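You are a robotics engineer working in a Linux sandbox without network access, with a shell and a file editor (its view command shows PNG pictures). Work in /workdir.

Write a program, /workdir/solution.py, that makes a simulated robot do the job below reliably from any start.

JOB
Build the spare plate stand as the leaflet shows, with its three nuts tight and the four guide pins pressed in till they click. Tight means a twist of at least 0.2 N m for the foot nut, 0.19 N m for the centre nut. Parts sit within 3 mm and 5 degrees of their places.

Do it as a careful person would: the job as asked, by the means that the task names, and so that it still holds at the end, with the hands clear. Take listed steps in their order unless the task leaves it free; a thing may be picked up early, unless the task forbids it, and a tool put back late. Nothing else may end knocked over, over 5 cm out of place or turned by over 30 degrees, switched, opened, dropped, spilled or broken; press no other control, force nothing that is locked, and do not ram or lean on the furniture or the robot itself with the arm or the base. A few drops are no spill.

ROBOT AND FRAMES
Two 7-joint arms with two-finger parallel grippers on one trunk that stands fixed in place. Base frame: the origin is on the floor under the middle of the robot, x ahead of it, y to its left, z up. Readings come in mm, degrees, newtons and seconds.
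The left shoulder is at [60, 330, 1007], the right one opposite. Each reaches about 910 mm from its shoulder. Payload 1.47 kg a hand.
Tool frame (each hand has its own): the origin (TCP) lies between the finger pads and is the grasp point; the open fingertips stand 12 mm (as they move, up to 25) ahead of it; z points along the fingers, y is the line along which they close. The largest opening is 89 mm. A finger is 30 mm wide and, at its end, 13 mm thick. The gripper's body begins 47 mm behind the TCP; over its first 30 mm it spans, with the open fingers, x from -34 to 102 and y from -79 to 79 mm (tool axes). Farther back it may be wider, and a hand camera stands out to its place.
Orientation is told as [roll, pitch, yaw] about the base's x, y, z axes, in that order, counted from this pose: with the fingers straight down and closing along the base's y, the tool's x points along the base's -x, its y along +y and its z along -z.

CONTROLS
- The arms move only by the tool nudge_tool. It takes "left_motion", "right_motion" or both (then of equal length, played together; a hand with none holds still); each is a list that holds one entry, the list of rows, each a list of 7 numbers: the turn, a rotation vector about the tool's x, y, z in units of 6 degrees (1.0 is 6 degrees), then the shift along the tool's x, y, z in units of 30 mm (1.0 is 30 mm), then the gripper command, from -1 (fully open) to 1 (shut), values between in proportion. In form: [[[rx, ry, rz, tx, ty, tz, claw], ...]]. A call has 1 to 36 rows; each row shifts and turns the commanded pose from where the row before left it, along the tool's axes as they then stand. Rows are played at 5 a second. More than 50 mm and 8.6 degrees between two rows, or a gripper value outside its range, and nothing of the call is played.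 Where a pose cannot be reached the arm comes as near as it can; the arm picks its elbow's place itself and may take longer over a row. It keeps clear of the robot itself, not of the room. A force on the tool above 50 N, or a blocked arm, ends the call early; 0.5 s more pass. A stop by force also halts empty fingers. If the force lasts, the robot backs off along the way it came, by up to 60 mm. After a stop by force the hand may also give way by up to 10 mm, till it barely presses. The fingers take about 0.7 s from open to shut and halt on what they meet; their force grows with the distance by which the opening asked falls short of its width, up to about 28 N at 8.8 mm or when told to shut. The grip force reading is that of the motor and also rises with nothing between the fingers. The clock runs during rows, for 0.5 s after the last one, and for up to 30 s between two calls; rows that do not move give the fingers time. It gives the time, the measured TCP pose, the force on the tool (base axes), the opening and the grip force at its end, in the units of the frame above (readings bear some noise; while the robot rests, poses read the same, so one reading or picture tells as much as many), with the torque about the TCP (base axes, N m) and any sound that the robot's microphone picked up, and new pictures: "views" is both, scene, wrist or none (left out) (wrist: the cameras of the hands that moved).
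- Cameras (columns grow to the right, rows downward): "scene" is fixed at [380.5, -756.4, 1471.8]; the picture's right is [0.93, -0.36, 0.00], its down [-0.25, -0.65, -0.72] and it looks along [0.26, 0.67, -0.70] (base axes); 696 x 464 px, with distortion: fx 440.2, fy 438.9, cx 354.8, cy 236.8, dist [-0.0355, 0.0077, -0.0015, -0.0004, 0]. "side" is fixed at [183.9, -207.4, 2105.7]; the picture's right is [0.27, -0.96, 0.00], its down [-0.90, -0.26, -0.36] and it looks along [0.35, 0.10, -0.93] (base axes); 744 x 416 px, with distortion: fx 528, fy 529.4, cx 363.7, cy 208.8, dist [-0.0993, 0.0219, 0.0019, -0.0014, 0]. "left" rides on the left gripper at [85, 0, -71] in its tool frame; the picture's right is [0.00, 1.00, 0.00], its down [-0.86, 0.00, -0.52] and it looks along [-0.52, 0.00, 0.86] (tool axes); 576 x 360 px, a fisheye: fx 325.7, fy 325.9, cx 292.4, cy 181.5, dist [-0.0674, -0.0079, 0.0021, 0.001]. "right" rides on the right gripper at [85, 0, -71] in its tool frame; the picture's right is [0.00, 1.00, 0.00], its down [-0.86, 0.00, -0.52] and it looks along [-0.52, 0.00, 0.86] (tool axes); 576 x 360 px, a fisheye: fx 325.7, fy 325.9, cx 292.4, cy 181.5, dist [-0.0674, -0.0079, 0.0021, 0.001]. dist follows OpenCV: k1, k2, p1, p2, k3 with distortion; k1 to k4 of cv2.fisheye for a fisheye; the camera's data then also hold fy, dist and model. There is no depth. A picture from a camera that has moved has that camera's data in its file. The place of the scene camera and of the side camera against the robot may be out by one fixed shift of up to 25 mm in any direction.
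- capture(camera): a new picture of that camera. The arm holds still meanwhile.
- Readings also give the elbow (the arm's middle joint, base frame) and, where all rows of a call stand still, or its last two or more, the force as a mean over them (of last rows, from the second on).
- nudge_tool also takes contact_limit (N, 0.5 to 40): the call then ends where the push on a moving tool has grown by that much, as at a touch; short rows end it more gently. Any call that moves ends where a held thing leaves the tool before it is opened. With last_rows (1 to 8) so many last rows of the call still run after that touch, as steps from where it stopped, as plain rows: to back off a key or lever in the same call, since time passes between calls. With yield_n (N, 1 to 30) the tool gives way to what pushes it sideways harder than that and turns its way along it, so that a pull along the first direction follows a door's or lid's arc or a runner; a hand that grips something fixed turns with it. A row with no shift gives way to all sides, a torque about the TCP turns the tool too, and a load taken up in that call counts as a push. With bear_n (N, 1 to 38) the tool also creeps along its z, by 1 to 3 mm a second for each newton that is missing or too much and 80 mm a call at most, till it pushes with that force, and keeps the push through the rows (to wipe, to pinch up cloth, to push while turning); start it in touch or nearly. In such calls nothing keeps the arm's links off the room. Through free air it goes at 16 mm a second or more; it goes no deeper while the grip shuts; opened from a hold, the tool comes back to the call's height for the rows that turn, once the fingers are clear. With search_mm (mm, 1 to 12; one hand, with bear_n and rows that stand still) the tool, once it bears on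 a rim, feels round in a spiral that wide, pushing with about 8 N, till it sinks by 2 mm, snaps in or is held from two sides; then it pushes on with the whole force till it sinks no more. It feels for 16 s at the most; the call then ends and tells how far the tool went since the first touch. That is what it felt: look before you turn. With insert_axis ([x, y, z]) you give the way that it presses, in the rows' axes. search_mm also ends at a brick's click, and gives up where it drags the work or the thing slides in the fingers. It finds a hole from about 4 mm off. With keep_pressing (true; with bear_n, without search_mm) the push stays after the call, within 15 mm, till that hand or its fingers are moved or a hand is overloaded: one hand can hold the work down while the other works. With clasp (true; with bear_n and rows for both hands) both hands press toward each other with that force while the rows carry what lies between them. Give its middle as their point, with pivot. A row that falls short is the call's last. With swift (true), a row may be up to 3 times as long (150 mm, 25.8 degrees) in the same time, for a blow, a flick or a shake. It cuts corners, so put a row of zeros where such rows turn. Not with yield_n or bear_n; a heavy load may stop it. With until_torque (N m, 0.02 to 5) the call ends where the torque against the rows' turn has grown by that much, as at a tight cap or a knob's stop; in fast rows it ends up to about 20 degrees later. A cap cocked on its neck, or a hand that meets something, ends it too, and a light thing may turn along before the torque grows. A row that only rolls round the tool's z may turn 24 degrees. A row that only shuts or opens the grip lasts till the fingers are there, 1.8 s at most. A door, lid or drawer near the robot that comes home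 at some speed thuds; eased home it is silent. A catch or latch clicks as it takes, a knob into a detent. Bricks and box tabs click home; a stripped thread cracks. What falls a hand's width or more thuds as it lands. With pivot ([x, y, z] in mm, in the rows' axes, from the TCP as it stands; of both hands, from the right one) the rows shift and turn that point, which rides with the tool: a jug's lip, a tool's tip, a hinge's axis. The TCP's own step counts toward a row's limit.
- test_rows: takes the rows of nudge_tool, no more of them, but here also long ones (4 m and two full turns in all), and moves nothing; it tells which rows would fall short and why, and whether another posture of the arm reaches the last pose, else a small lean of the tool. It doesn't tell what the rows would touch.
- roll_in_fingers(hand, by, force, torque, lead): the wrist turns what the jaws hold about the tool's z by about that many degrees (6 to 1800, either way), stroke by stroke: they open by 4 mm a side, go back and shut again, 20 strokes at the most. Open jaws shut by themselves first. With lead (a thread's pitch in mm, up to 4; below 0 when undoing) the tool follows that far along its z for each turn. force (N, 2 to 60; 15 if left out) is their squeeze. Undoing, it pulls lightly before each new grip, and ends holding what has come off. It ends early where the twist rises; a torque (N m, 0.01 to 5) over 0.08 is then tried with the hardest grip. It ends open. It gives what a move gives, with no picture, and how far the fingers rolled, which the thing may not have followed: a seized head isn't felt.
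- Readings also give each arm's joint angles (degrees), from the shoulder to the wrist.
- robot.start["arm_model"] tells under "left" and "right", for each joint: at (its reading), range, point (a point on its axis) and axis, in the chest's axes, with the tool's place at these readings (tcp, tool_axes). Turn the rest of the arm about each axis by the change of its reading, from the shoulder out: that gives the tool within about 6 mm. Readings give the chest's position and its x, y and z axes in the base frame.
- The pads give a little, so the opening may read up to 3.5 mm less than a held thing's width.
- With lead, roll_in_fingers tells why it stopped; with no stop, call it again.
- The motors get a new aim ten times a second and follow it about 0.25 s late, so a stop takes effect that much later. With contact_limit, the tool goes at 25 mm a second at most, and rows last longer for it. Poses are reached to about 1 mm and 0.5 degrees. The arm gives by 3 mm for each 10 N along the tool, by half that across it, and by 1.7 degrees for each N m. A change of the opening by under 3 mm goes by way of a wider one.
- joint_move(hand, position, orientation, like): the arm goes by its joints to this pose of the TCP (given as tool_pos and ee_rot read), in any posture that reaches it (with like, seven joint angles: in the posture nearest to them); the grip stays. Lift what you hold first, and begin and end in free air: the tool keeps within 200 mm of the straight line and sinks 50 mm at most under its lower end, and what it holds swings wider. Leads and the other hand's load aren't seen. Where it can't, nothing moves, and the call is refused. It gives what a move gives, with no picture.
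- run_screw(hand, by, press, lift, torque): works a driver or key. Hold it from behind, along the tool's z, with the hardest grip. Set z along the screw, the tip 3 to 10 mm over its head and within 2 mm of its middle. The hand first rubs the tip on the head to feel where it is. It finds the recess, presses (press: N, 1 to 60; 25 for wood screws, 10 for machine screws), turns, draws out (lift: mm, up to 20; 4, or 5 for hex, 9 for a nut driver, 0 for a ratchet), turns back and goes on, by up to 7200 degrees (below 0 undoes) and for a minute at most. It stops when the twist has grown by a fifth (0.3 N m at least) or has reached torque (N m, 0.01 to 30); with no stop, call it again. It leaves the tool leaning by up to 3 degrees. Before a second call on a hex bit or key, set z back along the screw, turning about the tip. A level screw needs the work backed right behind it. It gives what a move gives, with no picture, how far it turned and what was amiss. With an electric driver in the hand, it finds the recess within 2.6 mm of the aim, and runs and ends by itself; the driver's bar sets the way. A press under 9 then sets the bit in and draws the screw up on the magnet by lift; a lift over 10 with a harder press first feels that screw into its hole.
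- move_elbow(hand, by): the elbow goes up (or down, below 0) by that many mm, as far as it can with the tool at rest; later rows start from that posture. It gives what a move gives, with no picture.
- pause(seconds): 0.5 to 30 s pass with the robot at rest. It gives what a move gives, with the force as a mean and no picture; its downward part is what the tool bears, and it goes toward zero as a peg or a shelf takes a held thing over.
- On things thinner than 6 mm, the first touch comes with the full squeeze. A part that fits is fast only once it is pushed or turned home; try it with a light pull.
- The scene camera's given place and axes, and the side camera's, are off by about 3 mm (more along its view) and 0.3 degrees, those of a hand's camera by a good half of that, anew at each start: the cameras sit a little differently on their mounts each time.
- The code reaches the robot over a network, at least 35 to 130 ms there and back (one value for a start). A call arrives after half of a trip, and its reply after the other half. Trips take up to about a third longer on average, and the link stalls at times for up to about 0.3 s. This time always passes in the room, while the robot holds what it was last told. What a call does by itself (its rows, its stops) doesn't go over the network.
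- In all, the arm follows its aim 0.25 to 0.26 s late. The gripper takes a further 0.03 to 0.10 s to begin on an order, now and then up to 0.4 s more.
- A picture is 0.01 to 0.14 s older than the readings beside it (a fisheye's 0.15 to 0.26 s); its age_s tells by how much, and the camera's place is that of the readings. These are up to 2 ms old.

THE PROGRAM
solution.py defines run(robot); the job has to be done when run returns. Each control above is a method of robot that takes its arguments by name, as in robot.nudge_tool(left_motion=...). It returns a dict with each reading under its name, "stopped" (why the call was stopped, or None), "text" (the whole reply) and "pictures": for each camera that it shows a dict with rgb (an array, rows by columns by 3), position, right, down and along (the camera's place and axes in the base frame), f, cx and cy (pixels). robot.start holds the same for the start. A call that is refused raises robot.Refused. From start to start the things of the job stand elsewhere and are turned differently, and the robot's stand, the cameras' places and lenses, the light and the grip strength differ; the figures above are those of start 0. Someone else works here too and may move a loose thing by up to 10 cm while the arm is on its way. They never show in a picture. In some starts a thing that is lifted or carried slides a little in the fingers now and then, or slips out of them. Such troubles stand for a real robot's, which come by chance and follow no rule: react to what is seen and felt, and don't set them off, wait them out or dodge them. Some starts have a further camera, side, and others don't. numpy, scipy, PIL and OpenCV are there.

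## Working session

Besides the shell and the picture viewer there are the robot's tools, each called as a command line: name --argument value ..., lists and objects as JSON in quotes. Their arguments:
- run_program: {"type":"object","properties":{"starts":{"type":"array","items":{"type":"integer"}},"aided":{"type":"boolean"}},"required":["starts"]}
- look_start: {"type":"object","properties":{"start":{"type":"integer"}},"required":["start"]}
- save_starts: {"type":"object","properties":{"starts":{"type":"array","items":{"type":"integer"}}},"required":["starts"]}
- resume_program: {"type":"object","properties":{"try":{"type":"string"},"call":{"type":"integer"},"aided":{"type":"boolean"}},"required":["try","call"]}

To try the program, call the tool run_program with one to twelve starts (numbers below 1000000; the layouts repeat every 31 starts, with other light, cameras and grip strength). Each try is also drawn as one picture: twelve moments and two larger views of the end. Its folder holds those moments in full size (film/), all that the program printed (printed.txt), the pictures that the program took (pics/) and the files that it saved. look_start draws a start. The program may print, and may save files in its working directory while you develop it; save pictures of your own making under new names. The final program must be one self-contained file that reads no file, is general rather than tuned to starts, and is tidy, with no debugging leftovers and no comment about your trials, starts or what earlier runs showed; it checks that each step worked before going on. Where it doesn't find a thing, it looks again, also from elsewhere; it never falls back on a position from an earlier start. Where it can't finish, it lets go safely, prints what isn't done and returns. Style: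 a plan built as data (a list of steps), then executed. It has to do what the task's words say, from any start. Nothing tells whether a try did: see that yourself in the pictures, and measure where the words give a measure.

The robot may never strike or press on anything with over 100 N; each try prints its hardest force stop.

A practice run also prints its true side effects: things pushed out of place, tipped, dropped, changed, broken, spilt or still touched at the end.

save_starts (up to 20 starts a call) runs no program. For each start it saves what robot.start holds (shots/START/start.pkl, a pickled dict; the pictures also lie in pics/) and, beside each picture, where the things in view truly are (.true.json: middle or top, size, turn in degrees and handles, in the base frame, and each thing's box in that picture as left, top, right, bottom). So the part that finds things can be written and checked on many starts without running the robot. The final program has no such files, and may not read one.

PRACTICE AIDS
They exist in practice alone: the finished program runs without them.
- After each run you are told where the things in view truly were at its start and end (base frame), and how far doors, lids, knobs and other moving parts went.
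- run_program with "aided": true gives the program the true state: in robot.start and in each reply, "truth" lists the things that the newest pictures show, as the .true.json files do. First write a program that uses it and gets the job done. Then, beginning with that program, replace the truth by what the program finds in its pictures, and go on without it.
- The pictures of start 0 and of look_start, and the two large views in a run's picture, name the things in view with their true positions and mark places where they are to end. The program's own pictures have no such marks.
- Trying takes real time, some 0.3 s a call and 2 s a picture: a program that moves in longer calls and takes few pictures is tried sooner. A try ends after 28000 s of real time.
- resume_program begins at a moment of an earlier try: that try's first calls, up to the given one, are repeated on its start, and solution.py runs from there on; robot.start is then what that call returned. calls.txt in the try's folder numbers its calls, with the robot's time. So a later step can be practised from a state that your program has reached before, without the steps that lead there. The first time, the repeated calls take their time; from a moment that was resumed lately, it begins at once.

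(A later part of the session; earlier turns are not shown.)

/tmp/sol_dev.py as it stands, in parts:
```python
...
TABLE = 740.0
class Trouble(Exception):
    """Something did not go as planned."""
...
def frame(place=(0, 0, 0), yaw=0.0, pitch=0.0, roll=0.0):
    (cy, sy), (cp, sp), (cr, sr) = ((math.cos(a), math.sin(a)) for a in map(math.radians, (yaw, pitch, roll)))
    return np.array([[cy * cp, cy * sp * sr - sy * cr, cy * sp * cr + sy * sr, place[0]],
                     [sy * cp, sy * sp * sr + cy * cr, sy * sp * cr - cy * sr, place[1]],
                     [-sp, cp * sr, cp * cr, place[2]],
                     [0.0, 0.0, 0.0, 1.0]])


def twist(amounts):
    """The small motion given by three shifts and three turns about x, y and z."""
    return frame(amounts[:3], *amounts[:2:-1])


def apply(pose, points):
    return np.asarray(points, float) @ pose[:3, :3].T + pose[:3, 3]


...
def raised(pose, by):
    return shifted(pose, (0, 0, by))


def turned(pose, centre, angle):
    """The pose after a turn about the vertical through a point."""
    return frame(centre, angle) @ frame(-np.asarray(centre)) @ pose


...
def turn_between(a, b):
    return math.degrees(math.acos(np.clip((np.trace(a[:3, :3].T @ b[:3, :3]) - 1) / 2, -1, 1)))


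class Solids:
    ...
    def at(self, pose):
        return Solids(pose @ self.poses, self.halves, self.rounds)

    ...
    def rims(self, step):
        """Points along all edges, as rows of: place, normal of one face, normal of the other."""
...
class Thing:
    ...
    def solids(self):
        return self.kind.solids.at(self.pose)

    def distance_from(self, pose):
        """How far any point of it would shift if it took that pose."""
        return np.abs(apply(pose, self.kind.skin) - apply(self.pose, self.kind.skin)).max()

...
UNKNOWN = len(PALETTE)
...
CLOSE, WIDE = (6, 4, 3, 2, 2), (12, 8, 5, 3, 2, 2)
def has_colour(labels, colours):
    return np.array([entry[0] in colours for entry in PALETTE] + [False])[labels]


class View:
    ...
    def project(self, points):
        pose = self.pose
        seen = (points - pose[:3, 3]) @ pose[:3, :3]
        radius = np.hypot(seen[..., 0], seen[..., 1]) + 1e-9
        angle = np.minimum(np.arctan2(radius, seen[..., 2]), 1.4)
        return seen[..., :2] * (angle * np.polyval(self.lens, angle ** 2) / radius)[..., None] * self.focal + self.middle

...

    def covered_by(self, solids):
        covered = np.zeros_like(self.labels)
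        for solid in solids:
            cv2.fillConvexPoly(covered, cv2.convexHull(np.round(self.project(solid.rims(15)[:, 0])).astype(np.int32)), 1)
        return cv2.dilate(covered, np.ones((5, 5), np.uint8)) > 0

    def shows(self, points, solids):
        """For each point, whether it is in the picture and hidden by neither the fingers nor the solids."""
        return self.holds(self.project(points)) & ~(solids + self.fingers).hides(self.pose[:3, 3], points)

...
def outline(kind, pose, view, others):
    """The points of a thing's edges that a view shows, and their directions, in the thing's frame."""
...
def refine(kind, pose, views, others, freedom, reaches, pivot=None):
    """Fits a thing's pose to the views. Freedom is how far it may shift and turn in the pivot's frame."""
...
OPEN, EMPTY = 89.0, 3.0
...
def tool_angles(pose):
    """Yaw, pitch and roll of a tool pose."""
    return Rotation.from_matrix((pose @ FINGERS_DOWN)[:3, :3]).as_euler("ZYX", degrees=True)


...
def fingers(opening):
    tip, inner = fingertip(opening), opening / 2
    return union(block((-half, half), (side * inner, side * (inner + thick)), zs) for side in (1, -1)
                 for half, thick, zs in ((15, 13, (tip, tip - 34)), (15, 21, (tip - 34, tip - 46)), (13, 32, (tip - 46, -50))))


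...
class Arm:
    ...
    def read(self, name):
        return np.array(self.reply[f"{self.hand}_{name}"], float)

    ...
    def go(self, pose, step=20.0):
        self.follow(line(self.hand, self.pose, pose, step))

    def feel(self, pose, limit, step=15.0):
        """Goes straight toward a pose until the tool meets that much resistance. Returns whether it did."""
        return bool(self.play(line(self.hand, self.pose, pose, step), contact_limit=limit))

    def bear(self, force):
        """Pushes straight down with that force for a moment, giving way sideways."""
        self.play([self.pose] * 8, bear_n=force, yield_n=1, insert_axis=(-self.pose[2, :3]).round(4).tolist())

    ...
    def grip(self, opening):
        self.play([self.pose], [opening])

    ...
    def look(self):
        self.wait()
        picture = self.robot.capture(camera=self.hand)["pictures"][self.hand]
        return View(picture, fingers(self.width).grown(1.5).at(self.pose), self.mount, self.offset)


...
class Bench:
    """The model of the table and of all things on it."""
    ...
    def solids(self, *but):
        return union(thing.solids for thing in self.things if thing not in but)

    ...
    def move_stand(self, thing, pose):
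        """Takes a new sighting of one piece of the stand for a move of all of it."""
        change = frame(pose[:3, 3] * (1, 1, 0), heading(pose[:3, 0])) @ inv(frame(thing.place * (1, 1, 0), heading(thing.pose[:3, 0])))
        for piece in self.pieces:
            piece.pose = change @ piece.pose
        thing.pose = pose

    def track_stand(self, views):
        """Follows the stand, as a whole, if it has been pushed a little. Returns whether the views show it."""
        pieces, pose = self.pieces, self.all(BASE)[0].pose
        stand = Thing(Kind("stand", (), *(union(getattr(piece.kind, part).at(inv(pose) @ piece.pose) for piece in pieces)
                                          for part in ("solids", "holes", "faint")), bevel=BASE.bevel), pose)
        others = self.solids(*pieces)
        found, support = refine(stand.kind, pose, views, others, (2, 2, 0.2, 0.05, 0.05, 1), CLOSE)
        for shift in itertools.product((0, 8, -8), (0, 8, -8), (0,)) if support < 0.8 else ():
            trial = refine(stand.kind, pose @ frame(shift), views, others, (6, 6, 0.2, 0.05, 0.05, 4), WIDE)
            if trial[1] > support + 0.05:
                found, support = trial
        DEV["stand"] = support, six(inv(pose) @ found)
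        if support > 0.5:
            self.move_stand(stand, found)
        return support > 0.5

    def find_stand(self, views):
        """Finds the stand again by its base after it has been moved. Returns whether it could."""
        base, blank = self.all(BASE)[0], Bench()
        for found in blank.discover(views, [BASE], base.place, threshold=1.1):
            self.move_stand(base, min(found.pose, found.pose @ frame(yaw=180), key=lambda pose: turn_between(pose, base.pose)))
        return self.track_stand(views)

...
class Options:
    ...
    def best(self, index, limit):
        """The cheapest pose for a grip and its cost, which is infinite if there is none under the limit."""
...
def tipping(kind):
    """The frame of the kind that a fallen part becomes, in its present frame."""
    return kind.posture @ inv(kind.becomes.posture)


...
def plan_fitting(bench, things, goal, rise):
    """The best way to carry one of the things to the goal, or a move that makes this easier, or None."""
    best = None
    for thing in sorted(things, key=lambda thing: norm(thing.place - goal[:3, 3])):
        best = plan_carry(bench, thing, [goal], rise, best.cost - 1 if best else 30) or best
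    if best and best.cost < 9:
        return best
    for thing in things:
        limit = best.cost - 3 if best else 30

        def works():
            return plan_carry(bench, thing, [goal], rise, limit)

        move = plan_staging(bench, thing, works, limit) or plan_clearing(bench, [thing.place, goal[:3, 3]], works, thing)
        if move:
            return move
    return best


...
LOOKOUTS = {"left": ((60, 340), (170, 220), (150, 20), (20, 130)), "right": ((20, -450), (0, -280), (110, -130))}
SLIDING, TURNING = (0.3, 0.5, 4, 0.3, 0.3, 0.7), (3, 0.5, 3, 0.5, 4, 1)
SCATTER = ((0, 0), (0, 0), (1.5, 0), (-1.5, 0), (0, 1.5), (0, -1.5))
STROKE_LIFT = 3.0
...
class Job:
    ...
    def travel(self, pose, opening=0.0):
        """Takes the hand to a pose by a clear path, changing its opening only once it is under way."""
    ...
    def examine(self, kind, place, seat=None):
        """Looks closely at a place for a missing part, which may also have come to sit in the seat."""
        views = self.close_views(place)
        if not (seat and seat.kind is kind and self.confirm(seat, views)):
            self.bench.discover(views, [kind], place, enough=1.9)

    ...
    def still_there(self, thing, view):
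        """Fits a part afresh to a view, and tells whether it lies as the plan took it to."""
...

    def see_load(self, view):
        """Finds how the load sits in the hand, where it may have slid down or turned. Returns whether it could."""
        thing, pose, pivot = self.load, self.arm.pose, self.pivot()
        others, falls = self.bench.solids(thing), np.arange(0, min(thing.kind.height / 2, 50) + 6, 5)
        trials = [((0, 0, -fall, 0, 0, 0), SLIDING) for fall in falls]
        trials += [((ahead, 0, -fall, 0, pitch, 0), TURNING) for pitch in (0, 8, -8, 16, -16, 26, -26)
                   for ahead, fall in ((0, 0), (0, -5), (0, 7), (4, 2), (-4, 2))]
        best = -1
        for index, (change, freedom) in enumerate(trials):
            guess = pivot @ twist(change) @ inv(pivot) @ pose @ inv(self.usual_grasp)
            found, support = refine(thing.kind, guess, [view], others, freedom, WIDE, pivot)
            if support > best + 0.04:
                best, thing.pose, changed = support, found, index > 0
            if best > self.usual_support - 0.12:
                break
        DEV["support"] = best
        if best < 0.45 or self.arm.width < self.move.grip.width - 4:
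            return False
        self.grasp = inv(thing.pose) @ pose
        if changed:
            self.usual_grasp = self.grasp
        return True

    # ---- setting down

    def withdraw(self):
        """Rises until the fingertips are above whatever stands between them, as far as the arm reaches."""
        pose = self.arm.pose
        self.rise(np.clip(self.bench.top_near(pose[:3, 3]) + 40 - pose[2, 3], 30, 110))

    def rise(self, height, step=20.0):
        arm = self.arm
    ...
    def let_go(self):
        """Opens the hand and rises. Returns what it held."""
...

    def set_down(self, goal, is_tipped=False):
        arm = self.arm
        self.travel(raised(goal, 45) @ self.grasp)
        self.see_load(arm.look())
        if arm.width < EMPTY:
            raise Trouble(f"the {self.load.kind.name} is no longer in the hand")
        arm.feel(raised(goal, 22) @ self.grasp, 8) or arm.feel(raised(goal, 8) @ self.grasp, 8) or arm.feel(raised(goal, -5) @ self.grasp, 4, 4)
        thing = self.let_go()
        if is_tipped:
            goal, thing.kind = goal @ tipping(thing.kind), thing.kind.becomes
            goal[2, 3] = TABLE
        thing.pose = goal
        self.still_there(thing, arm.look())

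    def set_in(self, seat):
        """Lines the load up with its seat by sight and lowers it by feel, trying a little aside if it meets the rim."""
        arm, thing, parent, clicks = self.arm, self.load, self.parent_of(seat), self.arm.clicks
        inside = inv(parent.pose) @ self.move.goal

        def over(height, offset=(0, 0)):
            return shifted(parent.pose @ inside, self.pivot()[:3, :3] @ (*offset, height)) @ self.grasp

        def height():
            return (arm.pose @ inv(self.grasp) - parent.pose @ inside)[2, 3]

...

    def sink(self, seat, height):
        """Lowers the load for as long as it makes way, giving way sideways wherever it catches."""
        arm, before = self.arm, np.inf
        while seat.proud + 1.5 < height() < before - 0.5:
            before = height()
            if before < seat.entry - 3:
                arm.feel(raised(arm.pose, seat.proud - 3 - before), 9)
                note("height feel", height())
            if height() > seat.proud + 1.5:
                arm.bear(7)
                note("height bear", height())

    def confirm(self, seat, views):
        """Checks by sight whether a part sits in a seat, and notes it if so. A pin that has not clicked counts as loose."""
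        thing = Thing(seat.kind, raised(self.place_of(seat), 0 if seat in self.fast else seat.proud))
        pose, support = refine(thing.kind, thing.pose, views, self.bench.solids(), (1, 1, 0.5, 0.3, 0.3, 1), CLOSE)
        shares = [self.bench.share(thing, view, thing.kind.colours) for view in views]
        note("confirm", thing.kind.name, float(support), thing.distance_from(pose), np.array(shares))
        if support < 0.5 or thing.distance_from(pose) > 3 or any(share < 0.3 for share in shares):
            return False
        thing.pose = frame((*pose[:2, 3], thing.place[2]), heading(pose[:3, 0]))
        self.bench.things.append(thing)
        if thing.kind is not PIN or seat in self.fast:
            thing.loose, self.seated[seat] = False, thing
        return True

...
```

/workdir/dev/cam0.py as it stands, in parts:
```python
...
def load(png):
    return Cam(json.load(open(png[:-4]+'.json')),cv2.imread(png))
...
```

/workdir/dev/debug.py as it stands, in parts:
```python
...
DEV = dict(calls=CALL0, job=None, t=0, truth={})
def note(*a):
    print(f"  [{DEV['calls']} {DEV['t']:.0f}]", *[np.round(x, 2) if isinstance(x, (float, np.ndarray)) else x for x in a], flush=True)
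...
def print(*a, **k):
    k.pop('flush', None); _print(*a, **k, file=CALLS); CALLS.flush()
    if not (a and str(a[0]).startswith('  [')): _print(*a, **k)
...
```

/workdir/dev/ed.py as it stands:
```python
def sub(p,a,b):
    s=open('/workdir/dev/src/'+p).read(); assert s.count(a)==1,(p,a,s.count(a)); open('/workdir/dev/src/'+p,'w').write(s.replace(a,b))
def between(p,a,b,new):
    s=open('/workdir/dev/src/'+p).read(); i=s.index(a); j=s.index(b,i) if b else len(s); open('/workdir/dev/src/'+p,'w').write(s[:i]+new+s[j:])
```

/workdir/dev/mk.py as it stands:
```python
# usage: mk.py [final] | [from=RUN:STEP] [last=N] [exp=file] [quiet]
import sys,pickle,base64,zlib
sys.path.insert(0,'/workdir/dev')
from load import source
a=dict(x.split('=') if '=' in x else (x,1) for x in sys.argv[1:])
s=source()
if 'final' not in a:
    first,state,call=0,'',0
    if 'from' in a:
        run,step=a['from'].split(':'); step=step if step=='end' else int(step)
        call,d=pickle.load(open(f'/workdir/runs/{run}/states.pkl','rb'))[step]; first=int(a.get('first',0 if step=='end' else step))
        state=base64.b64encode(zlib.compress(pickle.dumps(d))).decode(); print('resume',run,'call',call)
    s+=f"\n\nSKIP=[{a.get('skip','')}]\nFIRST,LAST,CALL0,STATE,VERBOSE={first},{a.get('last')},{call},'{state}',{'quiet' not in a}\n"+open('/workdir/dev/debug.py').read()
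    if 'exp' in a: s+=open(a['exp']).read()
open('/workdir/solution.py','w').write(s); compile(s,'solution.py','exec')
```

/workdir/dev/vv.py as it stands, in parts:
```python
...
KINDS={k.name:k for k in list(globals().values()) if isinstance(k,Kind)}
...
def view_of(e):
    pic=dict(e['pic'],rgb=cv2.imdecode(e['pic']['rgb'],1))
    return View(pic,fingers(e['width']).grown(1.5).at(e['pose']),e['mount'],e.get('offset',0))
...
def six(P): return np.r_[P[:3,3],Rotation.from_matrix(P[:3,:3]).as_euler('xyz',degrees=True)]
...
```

```bash
cd /workdir && cp -r dev/src dev/src_bak4 && cat > /tmp/e.py <<'EOF'
exec(open('dev/ed.py').read())
between('c_vision.py','    def covered_by(self','    def shows(self','''    def covered_by(self, solids, margin=2):
        covered = np.zeros_like(self.labels)
        for solid in solids:
            cv2.fillConvexPoly(covered, cv2.convexHull(np.round(self.project(solid.rims(15)[:, 0])).astype(np.int32)), 1)
        return cv2.dilate(covered, np.ones((2 * margin + 1,) * 2, np.uint8)) > 0

    def overlap(self, kind, pose, region):
        """How well a thing at a pose covers the pixels of its colours within a region of the picture, from 0 to 1."""
        covered = self.covered_by(kind.solids.at(pose), 0) & (self.labels != UNKNOWN)
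        coloured = has_colour(self.labels, kind.colours) & (region | covered)
        return (covered & coloured).sum() / max((covered | coloured).sum(), 1)

''')
between('g_job.py','    def see_load(self','    # ---- setting down','''    def see_load(self, view):
        """Finds how the load sits in the hand, where it may have slid down or turned. Returns whether it could."""
        thing, pivot, expected = self.load, self.pivot(), self.arm.pose @ inv(self.usual_grasp)
        kind, others, region = thing.kind, self.bench.solids(thing), view.covered_by(thing.kind.solids.at(expected), 20)
        best_score = best_support = -np.inf
        for shortfall, trials in SLIPS:
            for change, freedom in trials if best_support < self.usual_support - shortfall else ():
                pose, support = refine(kind, pivot @ twist(change) @ inv(pivot) @ expected, [view], others, freedom, WIDE, pivot)
                shift = norm(apply(pose - expected, (0, 0, kind.height / 2)))
                score = support + view.overlap(kind, pose, region) - min(0.05 * shift + 0.02 * turn_between(pose, expected), 0.35)
                if score > best_score:
                    best_score, best_support, thing.pose = score, support, pose
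        DEV["support"] = best_support
        if best_support < 0.45 or self.arm.width < self.move.grip.width - 4:
            return False
        self.grasp = inv(thing.pose) @ self.arm.pose
        if thing.distance_from(expected) > 2:
            self.usual_grasp = self.grasp
        return True

''')
sub('g_job.py','''SLIDING, TURNING = (0.3, 0.5, 4, 0.3, 0.3, 0.7), (3, 0.5, 3, 0.5, 4, 1)
''','''STILL, SLIDING, TURNING = (0.3, 0.5, 0.5, 0.3, 0.3, 0.7), (0.3, 0.5, 4, 0.3, 0.3, 0.7), (3, 0.5, 3, 0.5, 4, 1)
# How a load may have moved in the fingers. Each group is tried only if the fit so far falls that much short of the usual.
SLIPS = (
    (0, [((0, 0, 0, 0, 0, 0), STILL)]),
    (0.03, [((0, 0, -fall, 0, pitch, 0), freedom) for fall in (0, 5) for pitch, freedom in ((0, SLIDING), (0, TURNING), (8, TURNING), (-8, TURNING))]),
    (0.15, [((0, 0, -fall, 0, 0, 0), SLIDING) for fall in range(10, 51, 5)]),
    (0.15, [((ahead, 0, -fall, 0, pitch, 0), TURNING) for pitch in (0, 8, -8, 16, -16, 26, -26, 40, -40)
            for ahead, fall in ((0, 0), (0, -5), (0, 7), (4, 2), (-4, 2))]),
)
''')
between('g_job.py','    def set_down(self','    def set_in(self','''    def set_down(self, goal, is_tipped=False):
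        """Lowers the load until it touches and lets go. If it has swung round in the fingers, it is lowered as it hangs."""
        arm = self.arm

        def has_swung():
            return turn_between(self.grasp, self.move.held) > 20

        def over(height):
            return raised(goal, height) @ (self.move.held if has_swung() else self.grasp)

        self.travel(over(90 if has_swung() else 45))
        self.see_load(arm.look())
        if arm.width < EMPTY:
            raise Trouble(f"the {self.load.kind.name} is no longer in the hand")
        arm.feel(over(22), 8) or arm.feel(over(8), 8) or arm.feel(over(-12 if has_swung() else -5), 4, 4)
        thing = self.let_go()
        if is_tipped:
            goal, thing.kind = goal @ tipping(thing.kind), thing.kind.becomes
            goal[2, 3] = TABLE
        thing.pose = goal
        self.still_there(thing, arm.look())

''')
between('g_job.py','    def sink(self','    def confirm(self','''    def sink(self, seat, height):
        """Lowers the load for as long as it makes way, giving way a little sideways wherever it catches."""
        arm, before, start = self.arm, np.inf, self.arm.pose
        while seat.proud + 1.5 < height() < before - 0.5 and norm((arm.pose - start)[:2, 3]) < 5:
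            before = height()
            if before < seat.entry - 3:
                arm.feel(raised(arm.pose, seat.proud - 3 - before), 9)
                note("height feel", height())
            if height() > seat.proud + 1.5:
                arm.bear(7)
                note("height bear", height())

''')
sub('g_job.py','def confirm(self, seat, views):','def confirm(self, seat, views, least_support=0.5):')
sub('g_job.py','if support < 0.5 or thing.distance_from(pose) > 3 or any','if support < least_support or thing.distance_from(pose) > 3 or any')
sub('g_job.py','self.confirm(seat, views)):','self.confirm(seat, views, 0.72)):')
between('e_bench.py','''        others = self.solids(*pieces)
''','    def find_stand','''        others = self.solids(*pieces)
        if sum(len(outline(stand.kind, pose, view, others)[0]) for view in views) < 30:
            DEV["stand"] = "hidden",
            return True
        found, support = refine(stand.kind, pose, views, others, (2, 2, 0.2, 0.05, 0.05, 1), CLOSE)
        for shift in itertools.product((0, 8, -8), (0, 8, -8), (0,)) if support < 0.55 else ():
            trial = refine(stand.kind, pose @ frame(shift), views, others, (6, 6, 0.2, 0.05, 0.05, 4), WIDE)
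            if trial[1] > max(support + 0.05, 0.65):
                found, support = trial
        DEV["stand"] = support, six(inv(pose) @ found)
        if support > 0.45:
            self.move_stand(stand, found)
        return support > 0.45

''')
sub('e_bench.py','''"""Follows the stand, as a whole, if it has been pushed a little. Returns whether the views show it."""''','''"""Follows the stand, as a whole, if it has been pushed a little. Returns False if the views should show it and don't."""''')
sub('f_planner.py','    if best and best.cost < 9:','    if best and best.cost < (5 if best.thing.kind.height > 50 else 9):')
s=open('dev/mk.py').read()
s=s.replace("        state=base64","""        if 'forget' in a:
            i=[n for n,p,l in d['things']].index(a['forget']); d['things'].pop(i); d['seated']={k:v-(v>i) for k,v in d['seated'].items()}; d['last'][a['forget']]=__import__('numpy').array(eval(a['at'])+(740.,))
        call=int(a.get('call',call)); d['arm']=a.get('arm',d['arm'])
        state=base64""")
open('dev/mk.py','w').write(s)
EOF
python /tmp/e.py && cat > dev/h5.py <<'EOF'
# replay see_load on logged sightings
import sys,glob
part=int(sys.argv[1]); pat=sys.argv[2]; sys.argv=sys.argv[:1]
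exec(open('/workdir/dev/vv.py').read())
import sol_dev,re; sol_dev.DEV={}
from types import SimpleNamespace as NS
H=[r for r in pickle.load(open('/tmp/held.pkl','rb')) if re.match(pat,r['run'])][part::2]
n=0; t0=time.time()
for r in H:
    k=KINDS[r['kind']]; e0=r['take']; j=Job.__new__(Job); j.load=Thing(k,r['P']); j.grasp=j.usual_grasp=inv(r['P'])@e0['pose']; j.usual_support=r['sup']; j.move=NS(grip=NS(width=0))
    rel0=apply(inv(e0['pose']),r['truth']['centre'])-apply(inv(e0['pose']),apply(r['P'],(0,0,k.height/2)))
    for e,t in r['seen'][:5]:
        j.arm=NS(pose=e['pose'],width=10); j.bench=Bench(); j.bench.things=[Thing(KINDS[n_],p) for n_,p,l,ld in e['things'] if not ld]
        ok=j.see_load(view_of(e)); P=j.load.pose; n+=1
        err=j.pivot()[:3,:3].T@(apply(P,(0,0,k.height/2))+e['pose'][:3,:3]@rel0-t['centre']); tilt=np.degrees(np.arccos(P[2,2]))
        if not ok or abs(err[0])>1.8 or abs(err[2])>2.5 or abs(tilt-t['tilt'])>2.2: print(r['run'],e['call'],k.name,'lean %.0f'%tool_angles(j.grasp)[1],ok,err,'tilt %.0f'%tilt,t['tilt'],'sup %.2f/%.2f'%(sol_dev.DEV['support'],r['sup']),flush=True)
print(n,time.time()-t0)
EOF
export OMP_NUM_THREADS=1; (timeout 570 python dev/h5.py 0 '0' & timeout 570 python dev/h5.py 1 '0'; wait) | sort
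```

```text
017_start11 87 slide lean -0 True [-2.48  0.36  2.96] tilt 1 1 sup 0.85/0.82
017_start11 90 slide lean -0 True [-2.91  0.2   2.13] tilt 1 1 sup 0.83/0.82
017_start14 86 slide lean 0 True [-1.95  0.57  2.06] tilt 1 1 sup 0.87/0.85
017_start16 104 slide lean 20 True [0.31 0.09 0.23] tilt 1 3 sup 0.68/0.89
017_start16 90 slide lean 21 True [-0.82 -0.28  1.86] tilt 0 3 sup 0.83/0.89
019_start45 266 carrier lean 0 False [  3.67   1.55 -15.85] tilt 1 14 sup 0.37/0.76
019_start45 276 carrier lean 0 False [ 12.32   2.   -40.21] tilt 6 18 sup 0.09/0.76
019_start45 284 carrier lean 0 False [ 17.1    2.67 -41.68] tilt 1 19 sup 0.09/0.76
019_start45 293 carrier lean 0 False [ 17.9    0.42 -39.74] tilt 0 21 sup 0.11/0.76
019_start47 80 column lean 9 True [-1.69  0.3  -3.59] tilt 3 3 sup 0.81/0.85
019_start47 89 column lean 6 True [-2.01  0.22 -2.36] tilt 3 4 sup 0.75/0.85
024_start11 631 guide pin lean 10 True [0.1  0.19 1.17] tilt 0 3 sup 0.76/1.00
024_start12 795 foot nut lean 42 True [-0.26 -0.34  4.73] tilt 3 0 sup 0.89/0.77
026_start19 65 column lean 0 True [-0.72 -0.18  6.3 ] tilt 0 0 sup 0.65/0.96
026_start19 68 column lean 0 True [-0.53  0.65  7.2 ] tilt 0 0 sup 0.59/0.96
026_start19 744 guide pin lean -40 True [-1.42  0.44  3.25] tilt 49 45 sup 0.84/0.90
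026_start4 416 slide lean 88 True [ 4.37 -0.1  -0.07] tilt 37 45 sup 0.58/0.86
026_start4 423 slide lean 89 True [ 3.28 -0.15 -0.23] tilt 33 41 sup 0.67/0.86
326 343.32887721061707
329 312.7746865749359
```

```bash
cd /workdir && grep "load column\|take column\|height" runs/026_start19/trace.txt | head -5 | cut -c1-200; python - <<'EOF'
import pickle,numpy as np
np.set_printoptions(precision=1,suppress=True,linewidth=200)
R=pickle.load(open('/tmp/h2_0.pkl','rb'))+pickle.load(open('/tmp/h2_1.pkl','rb'))
for r in R:
    if (r['run'],r['call']) in (('017_start11',87),('026_start19',65)):
        print(r['run'],r['raw'],r['tilt'])
        for x in r['rows'][:10]: print('  ',x[0],round(x[1],2),round(x[2],2),x[3],round(x[4],1))
EOF
export OMP_NUM_THREADS=1; python dev/vv.py 026_start19 61 65 68 2>&1 | tail -1; grep -n "take" runs/026_start19/trace.txt | head -2 | cut -c1-80
```

```text
  [61 134] fit carry_out take column [715.33 173.4  740.03  -0.11  -0.13  98.59] change [-0.26  0.19  0.03  0.09  0.21 -0.01] sup 0.96
  [65 140] load column change [ 0.28  0.19 -7.47  0.06 -0.04 -0.21] sup 0.9 mid [531.47 -79.45 858.56] ([531.0, -79.0, 859.0], -90.0, 0)
  [68 142] load column change [ 0.21  0.07  0.2   0.01  0.01 -0.02] sup 0.91 mid [529.61 -74.12 850.06] ([530.0, -74.0, 850.0], -90.0, 0)
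  [72 146] height 14.56
  [73 147] height feel 0.06
017_start11 (array([0.5, 0.3, 0.6]), np.float64(0.2686827655624363), np.float64(0.8332447616155482)) 1
   s0 0.67 0.84 [0.3 0.2 0.2] 0.3
   f0 0.84 0.86 [-2.4  0.4  2.9] 1.2
   s5 0.67 0.84 [0.3 0.2 0.2] 0.3
   s10 0.42 0.81 [ 0.4  0.6 -4.8] 0.2
   t0 0.84 0.86 [-2.5  0.4  3. ] 1.2
   t0 0.67 0.85 [-2.   0.3  3.2] 2.4
   t0 0.84 0.86 [-2.5  0.4  2.9] 1.2
   t8 0.85 0.86 [-2.5  0.4  3. ] 1.2
   t8 0.57 0.83 [ 0.2 -0.1  4.4] 7.8
   t8 0.68 0.85 [-2.5  0.1 -2.1] 4.6
71:  [61 134] fit carry_out take column [715.33 173.4  740.03  -0.11  -0.13  98.
77:  [65 140] fit take_aim sight_stand base [530.04 -74.38 739.99  -0.    -0.   
```

```bash
cd /workdir; ls; ls dev dev/src; wc -l dev/src/*; ls runs | tail -20
```

```text
dev
pics
runs
shots
solution.py
start0
tt.py
dev:
bias.py
cam0.py
debug.py
e1.py
e2.py
e3.py
e4.py
e5.py
e6.py
e7.py
ed.py
f1.py
f2.py
h1.py
h2.py
h3.py
h4.py
h5.py
lib0.py
lib1.py
load.py
mk.py
mont.py
off.py
p1.py
pt.py
s1.py
shape.py
slips.py
src
src_bak1
src_bak2
src_bak3
src_bak4
tr.sh
vt.py
vv.py
x1.py
x2.py
x3.py
x4.py
x5.py
x6.py

dev/src:
a_geometry.py
b_parts.py
c_vision.py
d_arm.py
e_bench.py
f_planner.py
g_job.py
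  199 dev/src/a_geometry.py
  103 dev/src/b_parts.py
  225 dev/src/c_vision.py
  224 dev/src/d_arm.py
  170 dev/src/e_bench.py
  329 dev/src/f_planner.py
  572 dev/src/g_job.py
 1822 total
021_start5
021_start7
022_start3
023_start12
023_start5
024_start10
024_start11
024_start12
024_start13
024_start3
024_start4
024_start5
024_start8
025_start8
026_start12
026_start13
026_start19
026_start29
026_start4
026_start7
```

```bash
cd /workdir; cat dev/src/a_geometry.py dev/src/b_parts.py
```

```text
"""Builds the spare plate stand from the leaflet.

The hand cameras find the parts and keep a model of the table up to date, a
planner picks a hand, a grasp and a clear path for each part, and the steps of
PLAN are carried out in order, each checked before the next one begins.
Lengths are in mm, angles in degrees, poses are 4 x 4 matrices in the base frame.
"""
import contextlib
import itertools
import math
from dataclasses import dataclass, field, replace

import cv2
import numpy as np
from numpy.linalg import inv, norm
from scipy.spatial.transform import Rotation

HANDS = ("left", "right")
TABLE = 740.0


class Trouble(Exception):
    """Something did not go as planned."""


# ---------------------------------------------------------------- geometry

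def frame(place=(0, 0, 0), yaw=0.0, pitch=0.0, roll=0.0):
    (cy, sy), (cp, sp), (cr, sr) = ((math.cos(a), math.sin(a)) for a in map(math.radians, (yaw, pitch, roll)))
    return np.array([[cy * cp, cy * sp * sr - sy * cr, cy * sp * cr + sy * sr, place[0]],
                     [sy * cp, sy * sp * sr + cy * cr, sy * sp * cr - cy * sr, place[1]],
                     [-sp, cp * sr, cp * cr, place[2]],
                     [0.0, 0.0, 0.0, 1.0]])


def twist(amounts):
    """The small motion given by three shifts and three turns about x, y and z."""
    return frame(amounts[:3], *amounts[:2:-1])


def apply(pose, points):
    return np.asarray(points, float) @ pose[:3, :3].T + pose[:3, 3]


def shifted(pose, by):
    return frame(by) @ pose


def raised(pose, by):
    return shifted(pose, (0, 0, by))


def turned(pose, centre, angle):
    """The pose after a turn about the vertical through a point."""
    return frame(centre, angle) @ frame(-np.asarray(centre)) @ pose


def heading(vector):
    return math.degrees(math.atan2(vector[1], vector[0]))


def wrap(angle):
    return (angle + 180) % 360 - 180


def turn_between(a, b):
    return math.degrees(math.acos(np.clip((np.trace(a[:3, :3].T @ b[:3, :3]) - 1) / 2, -1, 1)))


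class Solids:
    """A union of boxes and cylinders, each with its own frame and half sizes."""

    def __init__(self, poses=(), halves=(), rounds=()):
        self.poses = np.reshape(poses, (-1, 4, 4)).astype(float)
        self.halves = np.reshape(halves, (-1, 3)).astype(float)
        self.rounds = np.array(rounds, bool)

    def __add__(self, other):
        return Solids(np.concatenate([self.poses, other.poses]), np.concatenate([self.halves, other.halves]),
                      np.concatenate([self.rounds, other.rounds]))

    def __iter__(self):
        return (Solids(*one) for one in zip(self.poses, self.halves, self.rounds[:, None]))

    def at(self, pose):
        return Solids(pose @ self.poses, self.halves, self.rounds)

    def grown(self, by):
        return Solids(self.poses, self.halves + by, self.rounds)

    def local(self, points):
        return (np.asarray(points, float)[None] - self.poses[:, None, :3, 3]) @ self.poses[:, :3, :3]

    def distances(self, points):
        """The signed distance of every point from every solid."""
        local = self.local(points)
        out = np.abs(local) - self.halves[:, None]
        radial = np.hypot(local[self.rounds, :, 0], local[self.rounds, :, 1]) - self.halves[self.rounds, :1]
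        out[self.rounds, :, 0], out[self.rounds, :, 1] = radial, -np.inf
        return norm(np.maximum(out, 0), axis=2) + np.minimum(out.max(axis=2), 0)

    def distance(self, points):
        return self.distances(points).min(axis=0, initial=np.inf)

    def only(self, keep):
        return Solids(self.poses[keep], self.halves[keep], self.rounds[keep])

    def near(self, point, radius):
        return self.only(self.distances([point])[:, 0] < radius)

    def gaps(self, poses, others, rise=0.0):
        """The least room between these solids, set at each pose and swept up by rise, and each of the others."""
        mine = poses[:, None] @ self.poses
        mine[..., 2, 3] += rise / 2
        found = others.distances(mine[..., :3, 3].reshape(-1, 3)).T.reshape(*mine.shape[:2], -1)
        found -= norm(self.halves, axis=1)[:, None] + rise / 2
        pose, own, other = np.nonzero(found < 30)
        a, b = mine[pose, own], others.poses[other]
        axes_a, axes_b = a[:, :3, :3].transpose(0, 2, 1), b[:, :3, :3].transpose(0, 2, 1)
        both = np.concatenate([axes_a, axes_b], axis=1)
        axes = np.concatenate([both, np.cross(both, (0, 0, 1)), np.cross(axes_a[:, :, None], axes_b[:, None]).reshape(-1, 9, 3)], axis=1) + 1e-9
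        axes /= norm(axes, axis=2, keepdims=True)
        room = np.abs(axes @ (b - a)[:, :3, 3:])[..., 0] - np.abs(axes[..., 2]) * rise / 2
        for placed, halves, rounds in ((a, self.halves[own], self.rounds[own]), (b, others.halves[other], others.rounds[other])):
            x, y, z = (np.abs(axes @ placed[:, :3, :3]) * halves[:, None]).transpose(2, 0, 1)
            room -= np.where(rounds[:, None], np.hypot(x, y), x + y) + z
        found[pose, own, other] = room.max(axis=1, initial=-np.inf)
        return found.min(axis=1)

    def hides(self, eye, points):
        """For each point, whether a solid lies between it and the eye."""
        start = self.local([eye])
        ray = self.local(points) - start + 1e-9
        one, two = (-self.halves[:, None] - start) / ray, (self.halves[:, None] - start) / ray
        enter, leave = np.minimum(one, two), np.maximum(one, two)
        start, ray = start[self.rounds, :, :2], ray[self.rounds, :, :2]
        square = (ray * ray).sum(axis=2)
        middle = -(ray * start).sum(axis=2) / square
        spread = np.sqrt(np.maximum(middle ** 2 - ((start * start).sum(axis=2) - self.halves[self.rounds, :1] ** 2) / square, 0))
        enter[self.rounds, :, 0], leave[self.rounds, :, 0] = middle - spread, middle + spread
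        enter, leave = enter.max(axis=2), leave.min(axis=2)
        return ((enter < leave) & (enter < 1) & (leave > 0)).any(axis=0)

    def skin(self, step):
        """Points spread over the surface."""
        found = [np.zeros((0, 3))]
        for pose, half, is_round in zip(self.poses, self.halves, self.rounds):
            grid = np.stack(np.meshgrid(*(np.linspace(-1, 1, int(2 * h / step) + 2) for h in half)), -1).reshape(-1, 3)
            grid = grid[np.abs(grid).max(axis=1) == 1]
            if is_round:
                grid[:, :2] *= (np.abs(grid[:, :2]).max(axis=1) / (norm(grid[:, :2], axis=1) + 1e-9))[:, None]
            found.append(apply(pose, grid * half))
        return np.concatenate(found)

    def rims(self, step):
        """Points along all edges, as rows of: place, normal of one face, normal of the other."""
        found = [np.zeros((0, 3, 3))]
        for pose, half, is_round in zip(self.poses, self.halves, self.rounds):
            axes, rows = np.eye(3), []
            if is_round:
                for angle in np.linspace(0, math.tau, max(12, int(math.tau * half[0] / step)), endpoint=False):
                    out = np.array([math.cos(angle), math.sin(angle), 0])
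                    rows += [(half * (out + end), out, end) for end in (axes[2], -axes[2])]
            else:
                for axis, one, two in itertools.product(range(3), (1, -1), (1, -1)):
                    count = max(1, int(2 * half[axis] / step))
                    normals = one * axes[axis - 1], two * axes[axis - 2]
                    rows += [(half * (sum(normals) + along * axes[axis]), *normals)
                             for along in (2 * np.arange(count) + 1) / count - 1]
            rows = np.array(rows) @ pose[:3, :3].T
            rows[:, 0] += pose[:3, 3]
            found.append(rows)
        return np.concatenate(found)


def block(xs, ys, zs):
    low, high = np.sort(np.array([xs, ys, zs], float), axis=1).T
    return Solids(frame((low + high) / 2), (high - low) / 2, [False])


def slab(length, width, zs, places=((0, 0),)):
    return union(block((x - length / 2, x + length / 2), (y - width / 2, y + width / 2), zs) for x, y in places)


def rod(diameter, zs, places=((0, 0),)):
    boxes = slab(diameter, diameter, zs, places)
    return Solids(boxes.poses, boxes.halves, ~boxes.rounds)


def union(solids):
    return sum(solids, Solids())


def pair(x):
    return [(x, 0), (-x, 0)]


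def corners(x, y):
    return [(x, y), (x, -y), (-x, y), (-x, -y)]


# ---------------------------------------------------------------- the things on the table

@dataclass(eq=False)
class Kind:
    """A type of thing, lying in one way. Its frame is level and lies in the middle of its underside.

    turns is the number of headings at which it looks the same, faint holds the edges that pictures do not show well.
    For a fallen part, posture is the upright part's frame, and becomes is the kind that one tipping makes of it.
    """
    name: str
    colours: tuple
    solids: Solids
    holes: Solids = field(default_factory=Solids)
    faint: Solids = field(default_factory=Solids)
    turns: int = 2
    count: int = 1
    bevel: float = 0.0
    upright: "Kind" = None
    becomes: "Kind" = None
    posture: np.ndarray = field(default_factory=frame)

    def __post_init__(self):
        self.upright, self.is_round = self.upright or self, self.turns > 2
        self.skin, self.core = self.solids.skin(6), self.solids.grown(-min(2.5, self.solids.halves.min())).skin(6)
        self.height = self.skin[:, 2].max()
        self.radius = norm(self.skin[:, :2], axis=1).max()
        step = np.clip(self.radius / 20, 1.5, 8)
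        rims = self.solids.rims(step)
        filled = sum(self.solids.distance(rims[:, 0] + 0.2 * (a * rims[:, 1] + b * rims[:, 2])) < 0
                     for a, b in corners(1, 1))
        rims[:, 0] -= self.bevel * (rims[:, 1] + rims[:, 2])
        mouths = self.holes.rims(step)
        mouths = mouths[self.solids.distance(mouths[:, 0] + 0.2 * mouths[:, 2]) > 0]
        self.edges = np.concatenate([rims[filled == 1], mouths])

    def fallen(self, manner, posture, turns=1, becomes=None):
        points = self.solids.at(posture).rims(1)[:, 0]
        low, high = points.min(axis=0), points.max(axis=0)
        posture = shifted(posture, -np.append((low + high)[:2] / 2, low[2]))
        return replace(self, name=f"{self.name} {manner}", solids=self.solids.at(posture), holes=self.holes.at(posture),
                       faint=self.faint.at(posture), turns=turns, becomes=becomes or self, posture=posture)


BASE = Kind("base", ("dark",), slab(230, 130, (0, 13)) + rod(6, (13, 34), pair(78)), bevel=0.3)
COLUMN = Kind("column", ("metal",), slab(190, 56, (0, 6)) + slab(80, 42.4, (6, 136)),
              rod(8.5, (0, 6), pair(78)) + slab(73, 35, (3, 136)))
SLIDE = Kind("slide", ("dark",), slab(72, 33.5, (0, 55)) + slab(79.4, 42.4, (55, 68.5))
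             + rod(5.5, (68.5, 91)) + rod(5.5, (68.5, 76), pair(28)), faint=slab(80, 40, (-1, 3)))
CARRIER = Kind("carrier", ("metal",), slab(94, 48, (0, 10)) + slab(30, 120, (0, 10), pair(62))
               + rod(5, (10, 17), corners(54, 31.5)), rod(8.5, (0, 10), [(0, 0)] + pair(28)) + rod(9.5, (0, 10), corners(62, 50)),
               bevel=0.35)
RAIL = Kind("rail", ("blue",), slab(122, 18, (0, 16)), count=2)
FOOT_NUT = Kind("foot nut", ("orange", "wood"), rod(25.1, (0, 16)) + rod(27, (0.8, 15)), rod(7, (0, 16)) + rod(10.4, (0, 16)),
                turns=24, count=2, faint=rod(30, (14, 15.5)) + rod(30, (-1, 0.5)))
CENTRE_NUT = Kind("centre nut", ("metal", "wood", "orange"), rod(23.2, (0, 12.3)) + rod(25.6, (0.7, 11.5)), rod(7.2, (0, 12.3)) + rod(10.6, (0, 12.3)),
                  turns=24, faint=rod(30, (11, 12)) + rod(30, (-1, 0.4)))
PIN = Kind("guide pin", ("red",), rod(6, (0, 8)) + rod(13.6, (8, 29)) + rod(6.2, (29, 38.6)), turns=24, count=4,
           faint=rod(16, (28.5, 38)) + rod(16, (-1, 2)))
HOLDER = Kind("parts holder", ("dark",), slab(84, 84, (0, 17)))
REST = Kind("wooden rest", ("wood", "orange"), slab(102, 10, (0, 12)) + slab(10, 76, (0, 12), pair(56)))
LEAFLET = Kind("leaflet", ("metal", "dark", "blue", "red", "orange", "wood"), slab(420, 193, (0, 2)))
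LEAFLET_BOARD = Kind("leaflet's board", (), slab(420, 2, (0, 328)).at(frame((0, -96, 0), roll=-36)))
FINISHED_STAND = Kind("finished stand", (), slab(80, 43, (0, 162)) + slab(154, 120, (162, 200)))
PARTS = (COLUMN, CARRIER, SLIDE, RAIL, FOOT_NUT, PIN, CENTRE_NUT)

FLAT_COLUMN = COLUMN.fallen("lying flat", frame(pitch=93) @ frame(yaw=90))
FLAT_SLIDE = SLIDE.fallen("lying flat", frame(pitch=85.4) @ frame(yaw=90))
SLIDE_ON_EDGE = SLIDE.fallen("on its edge", frame(pitch=86.2))
FOOT_NUT_ON_EDGE = FOOT_NUT.fallen("on its edge", frame(pitch=90), 2)
CENTRE_NUT_ON_EDGE = CENTRE_NUT.fallen("on its edge", frame(pitch=90), 2)
LYING_PIN = PIN.fallen("lying down", frame(pitch=90))
RAIL_ON_END = RAIL.fallen("on its end", frame(pitch=90))
RAIL_ON_SIDE = RAIL.fallen("on its side", frame(roll=90), 2, RAIL_ON_END)
RAIL_UPSIDE_DOWN = RAIL.fallen("upside down", frame(roll=180), 2, RAIL_ON_END)
FLAT_RAILS = (RAIL, RAIL_ON_SIDE, RAIL_UPSIDE_DOWN)
# The fallen parts that their outline tells from upright ones.
FALLEN = (FLAT_COLUMN, FLAT_SLIDE, SLIDE_ON_EDGE, FOOT_NUT_ON_EDGE, CENTRE_NUT_ON_EDGE, LYING_PIN, RAIL_ON_SIDE, RAIL_ON_END)


@dataclass(eq=False)
class Thing:
    kind: Kind
    pose: np.ndarray
    loose: bool = True

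    @property
    def place(self):
        return self.pose[:3, 3]

    @property
    def solids(self):
        return self.kind.solids.at(self.pose)

    def distance_from(self, pose):
        """How far any point of it would shift if it took that pose."""
        return np.abs(apply(pose, self.kind.skin) - apply(self.pose, self.kind.skin)).max()

    @property
    def is_propped(self):
        """Whether it rests on something other than the table."""
        return self.place[2] > TABLE + 1.5 or self.pose[2, 2] < math.cos(math.radians(1.5))
```

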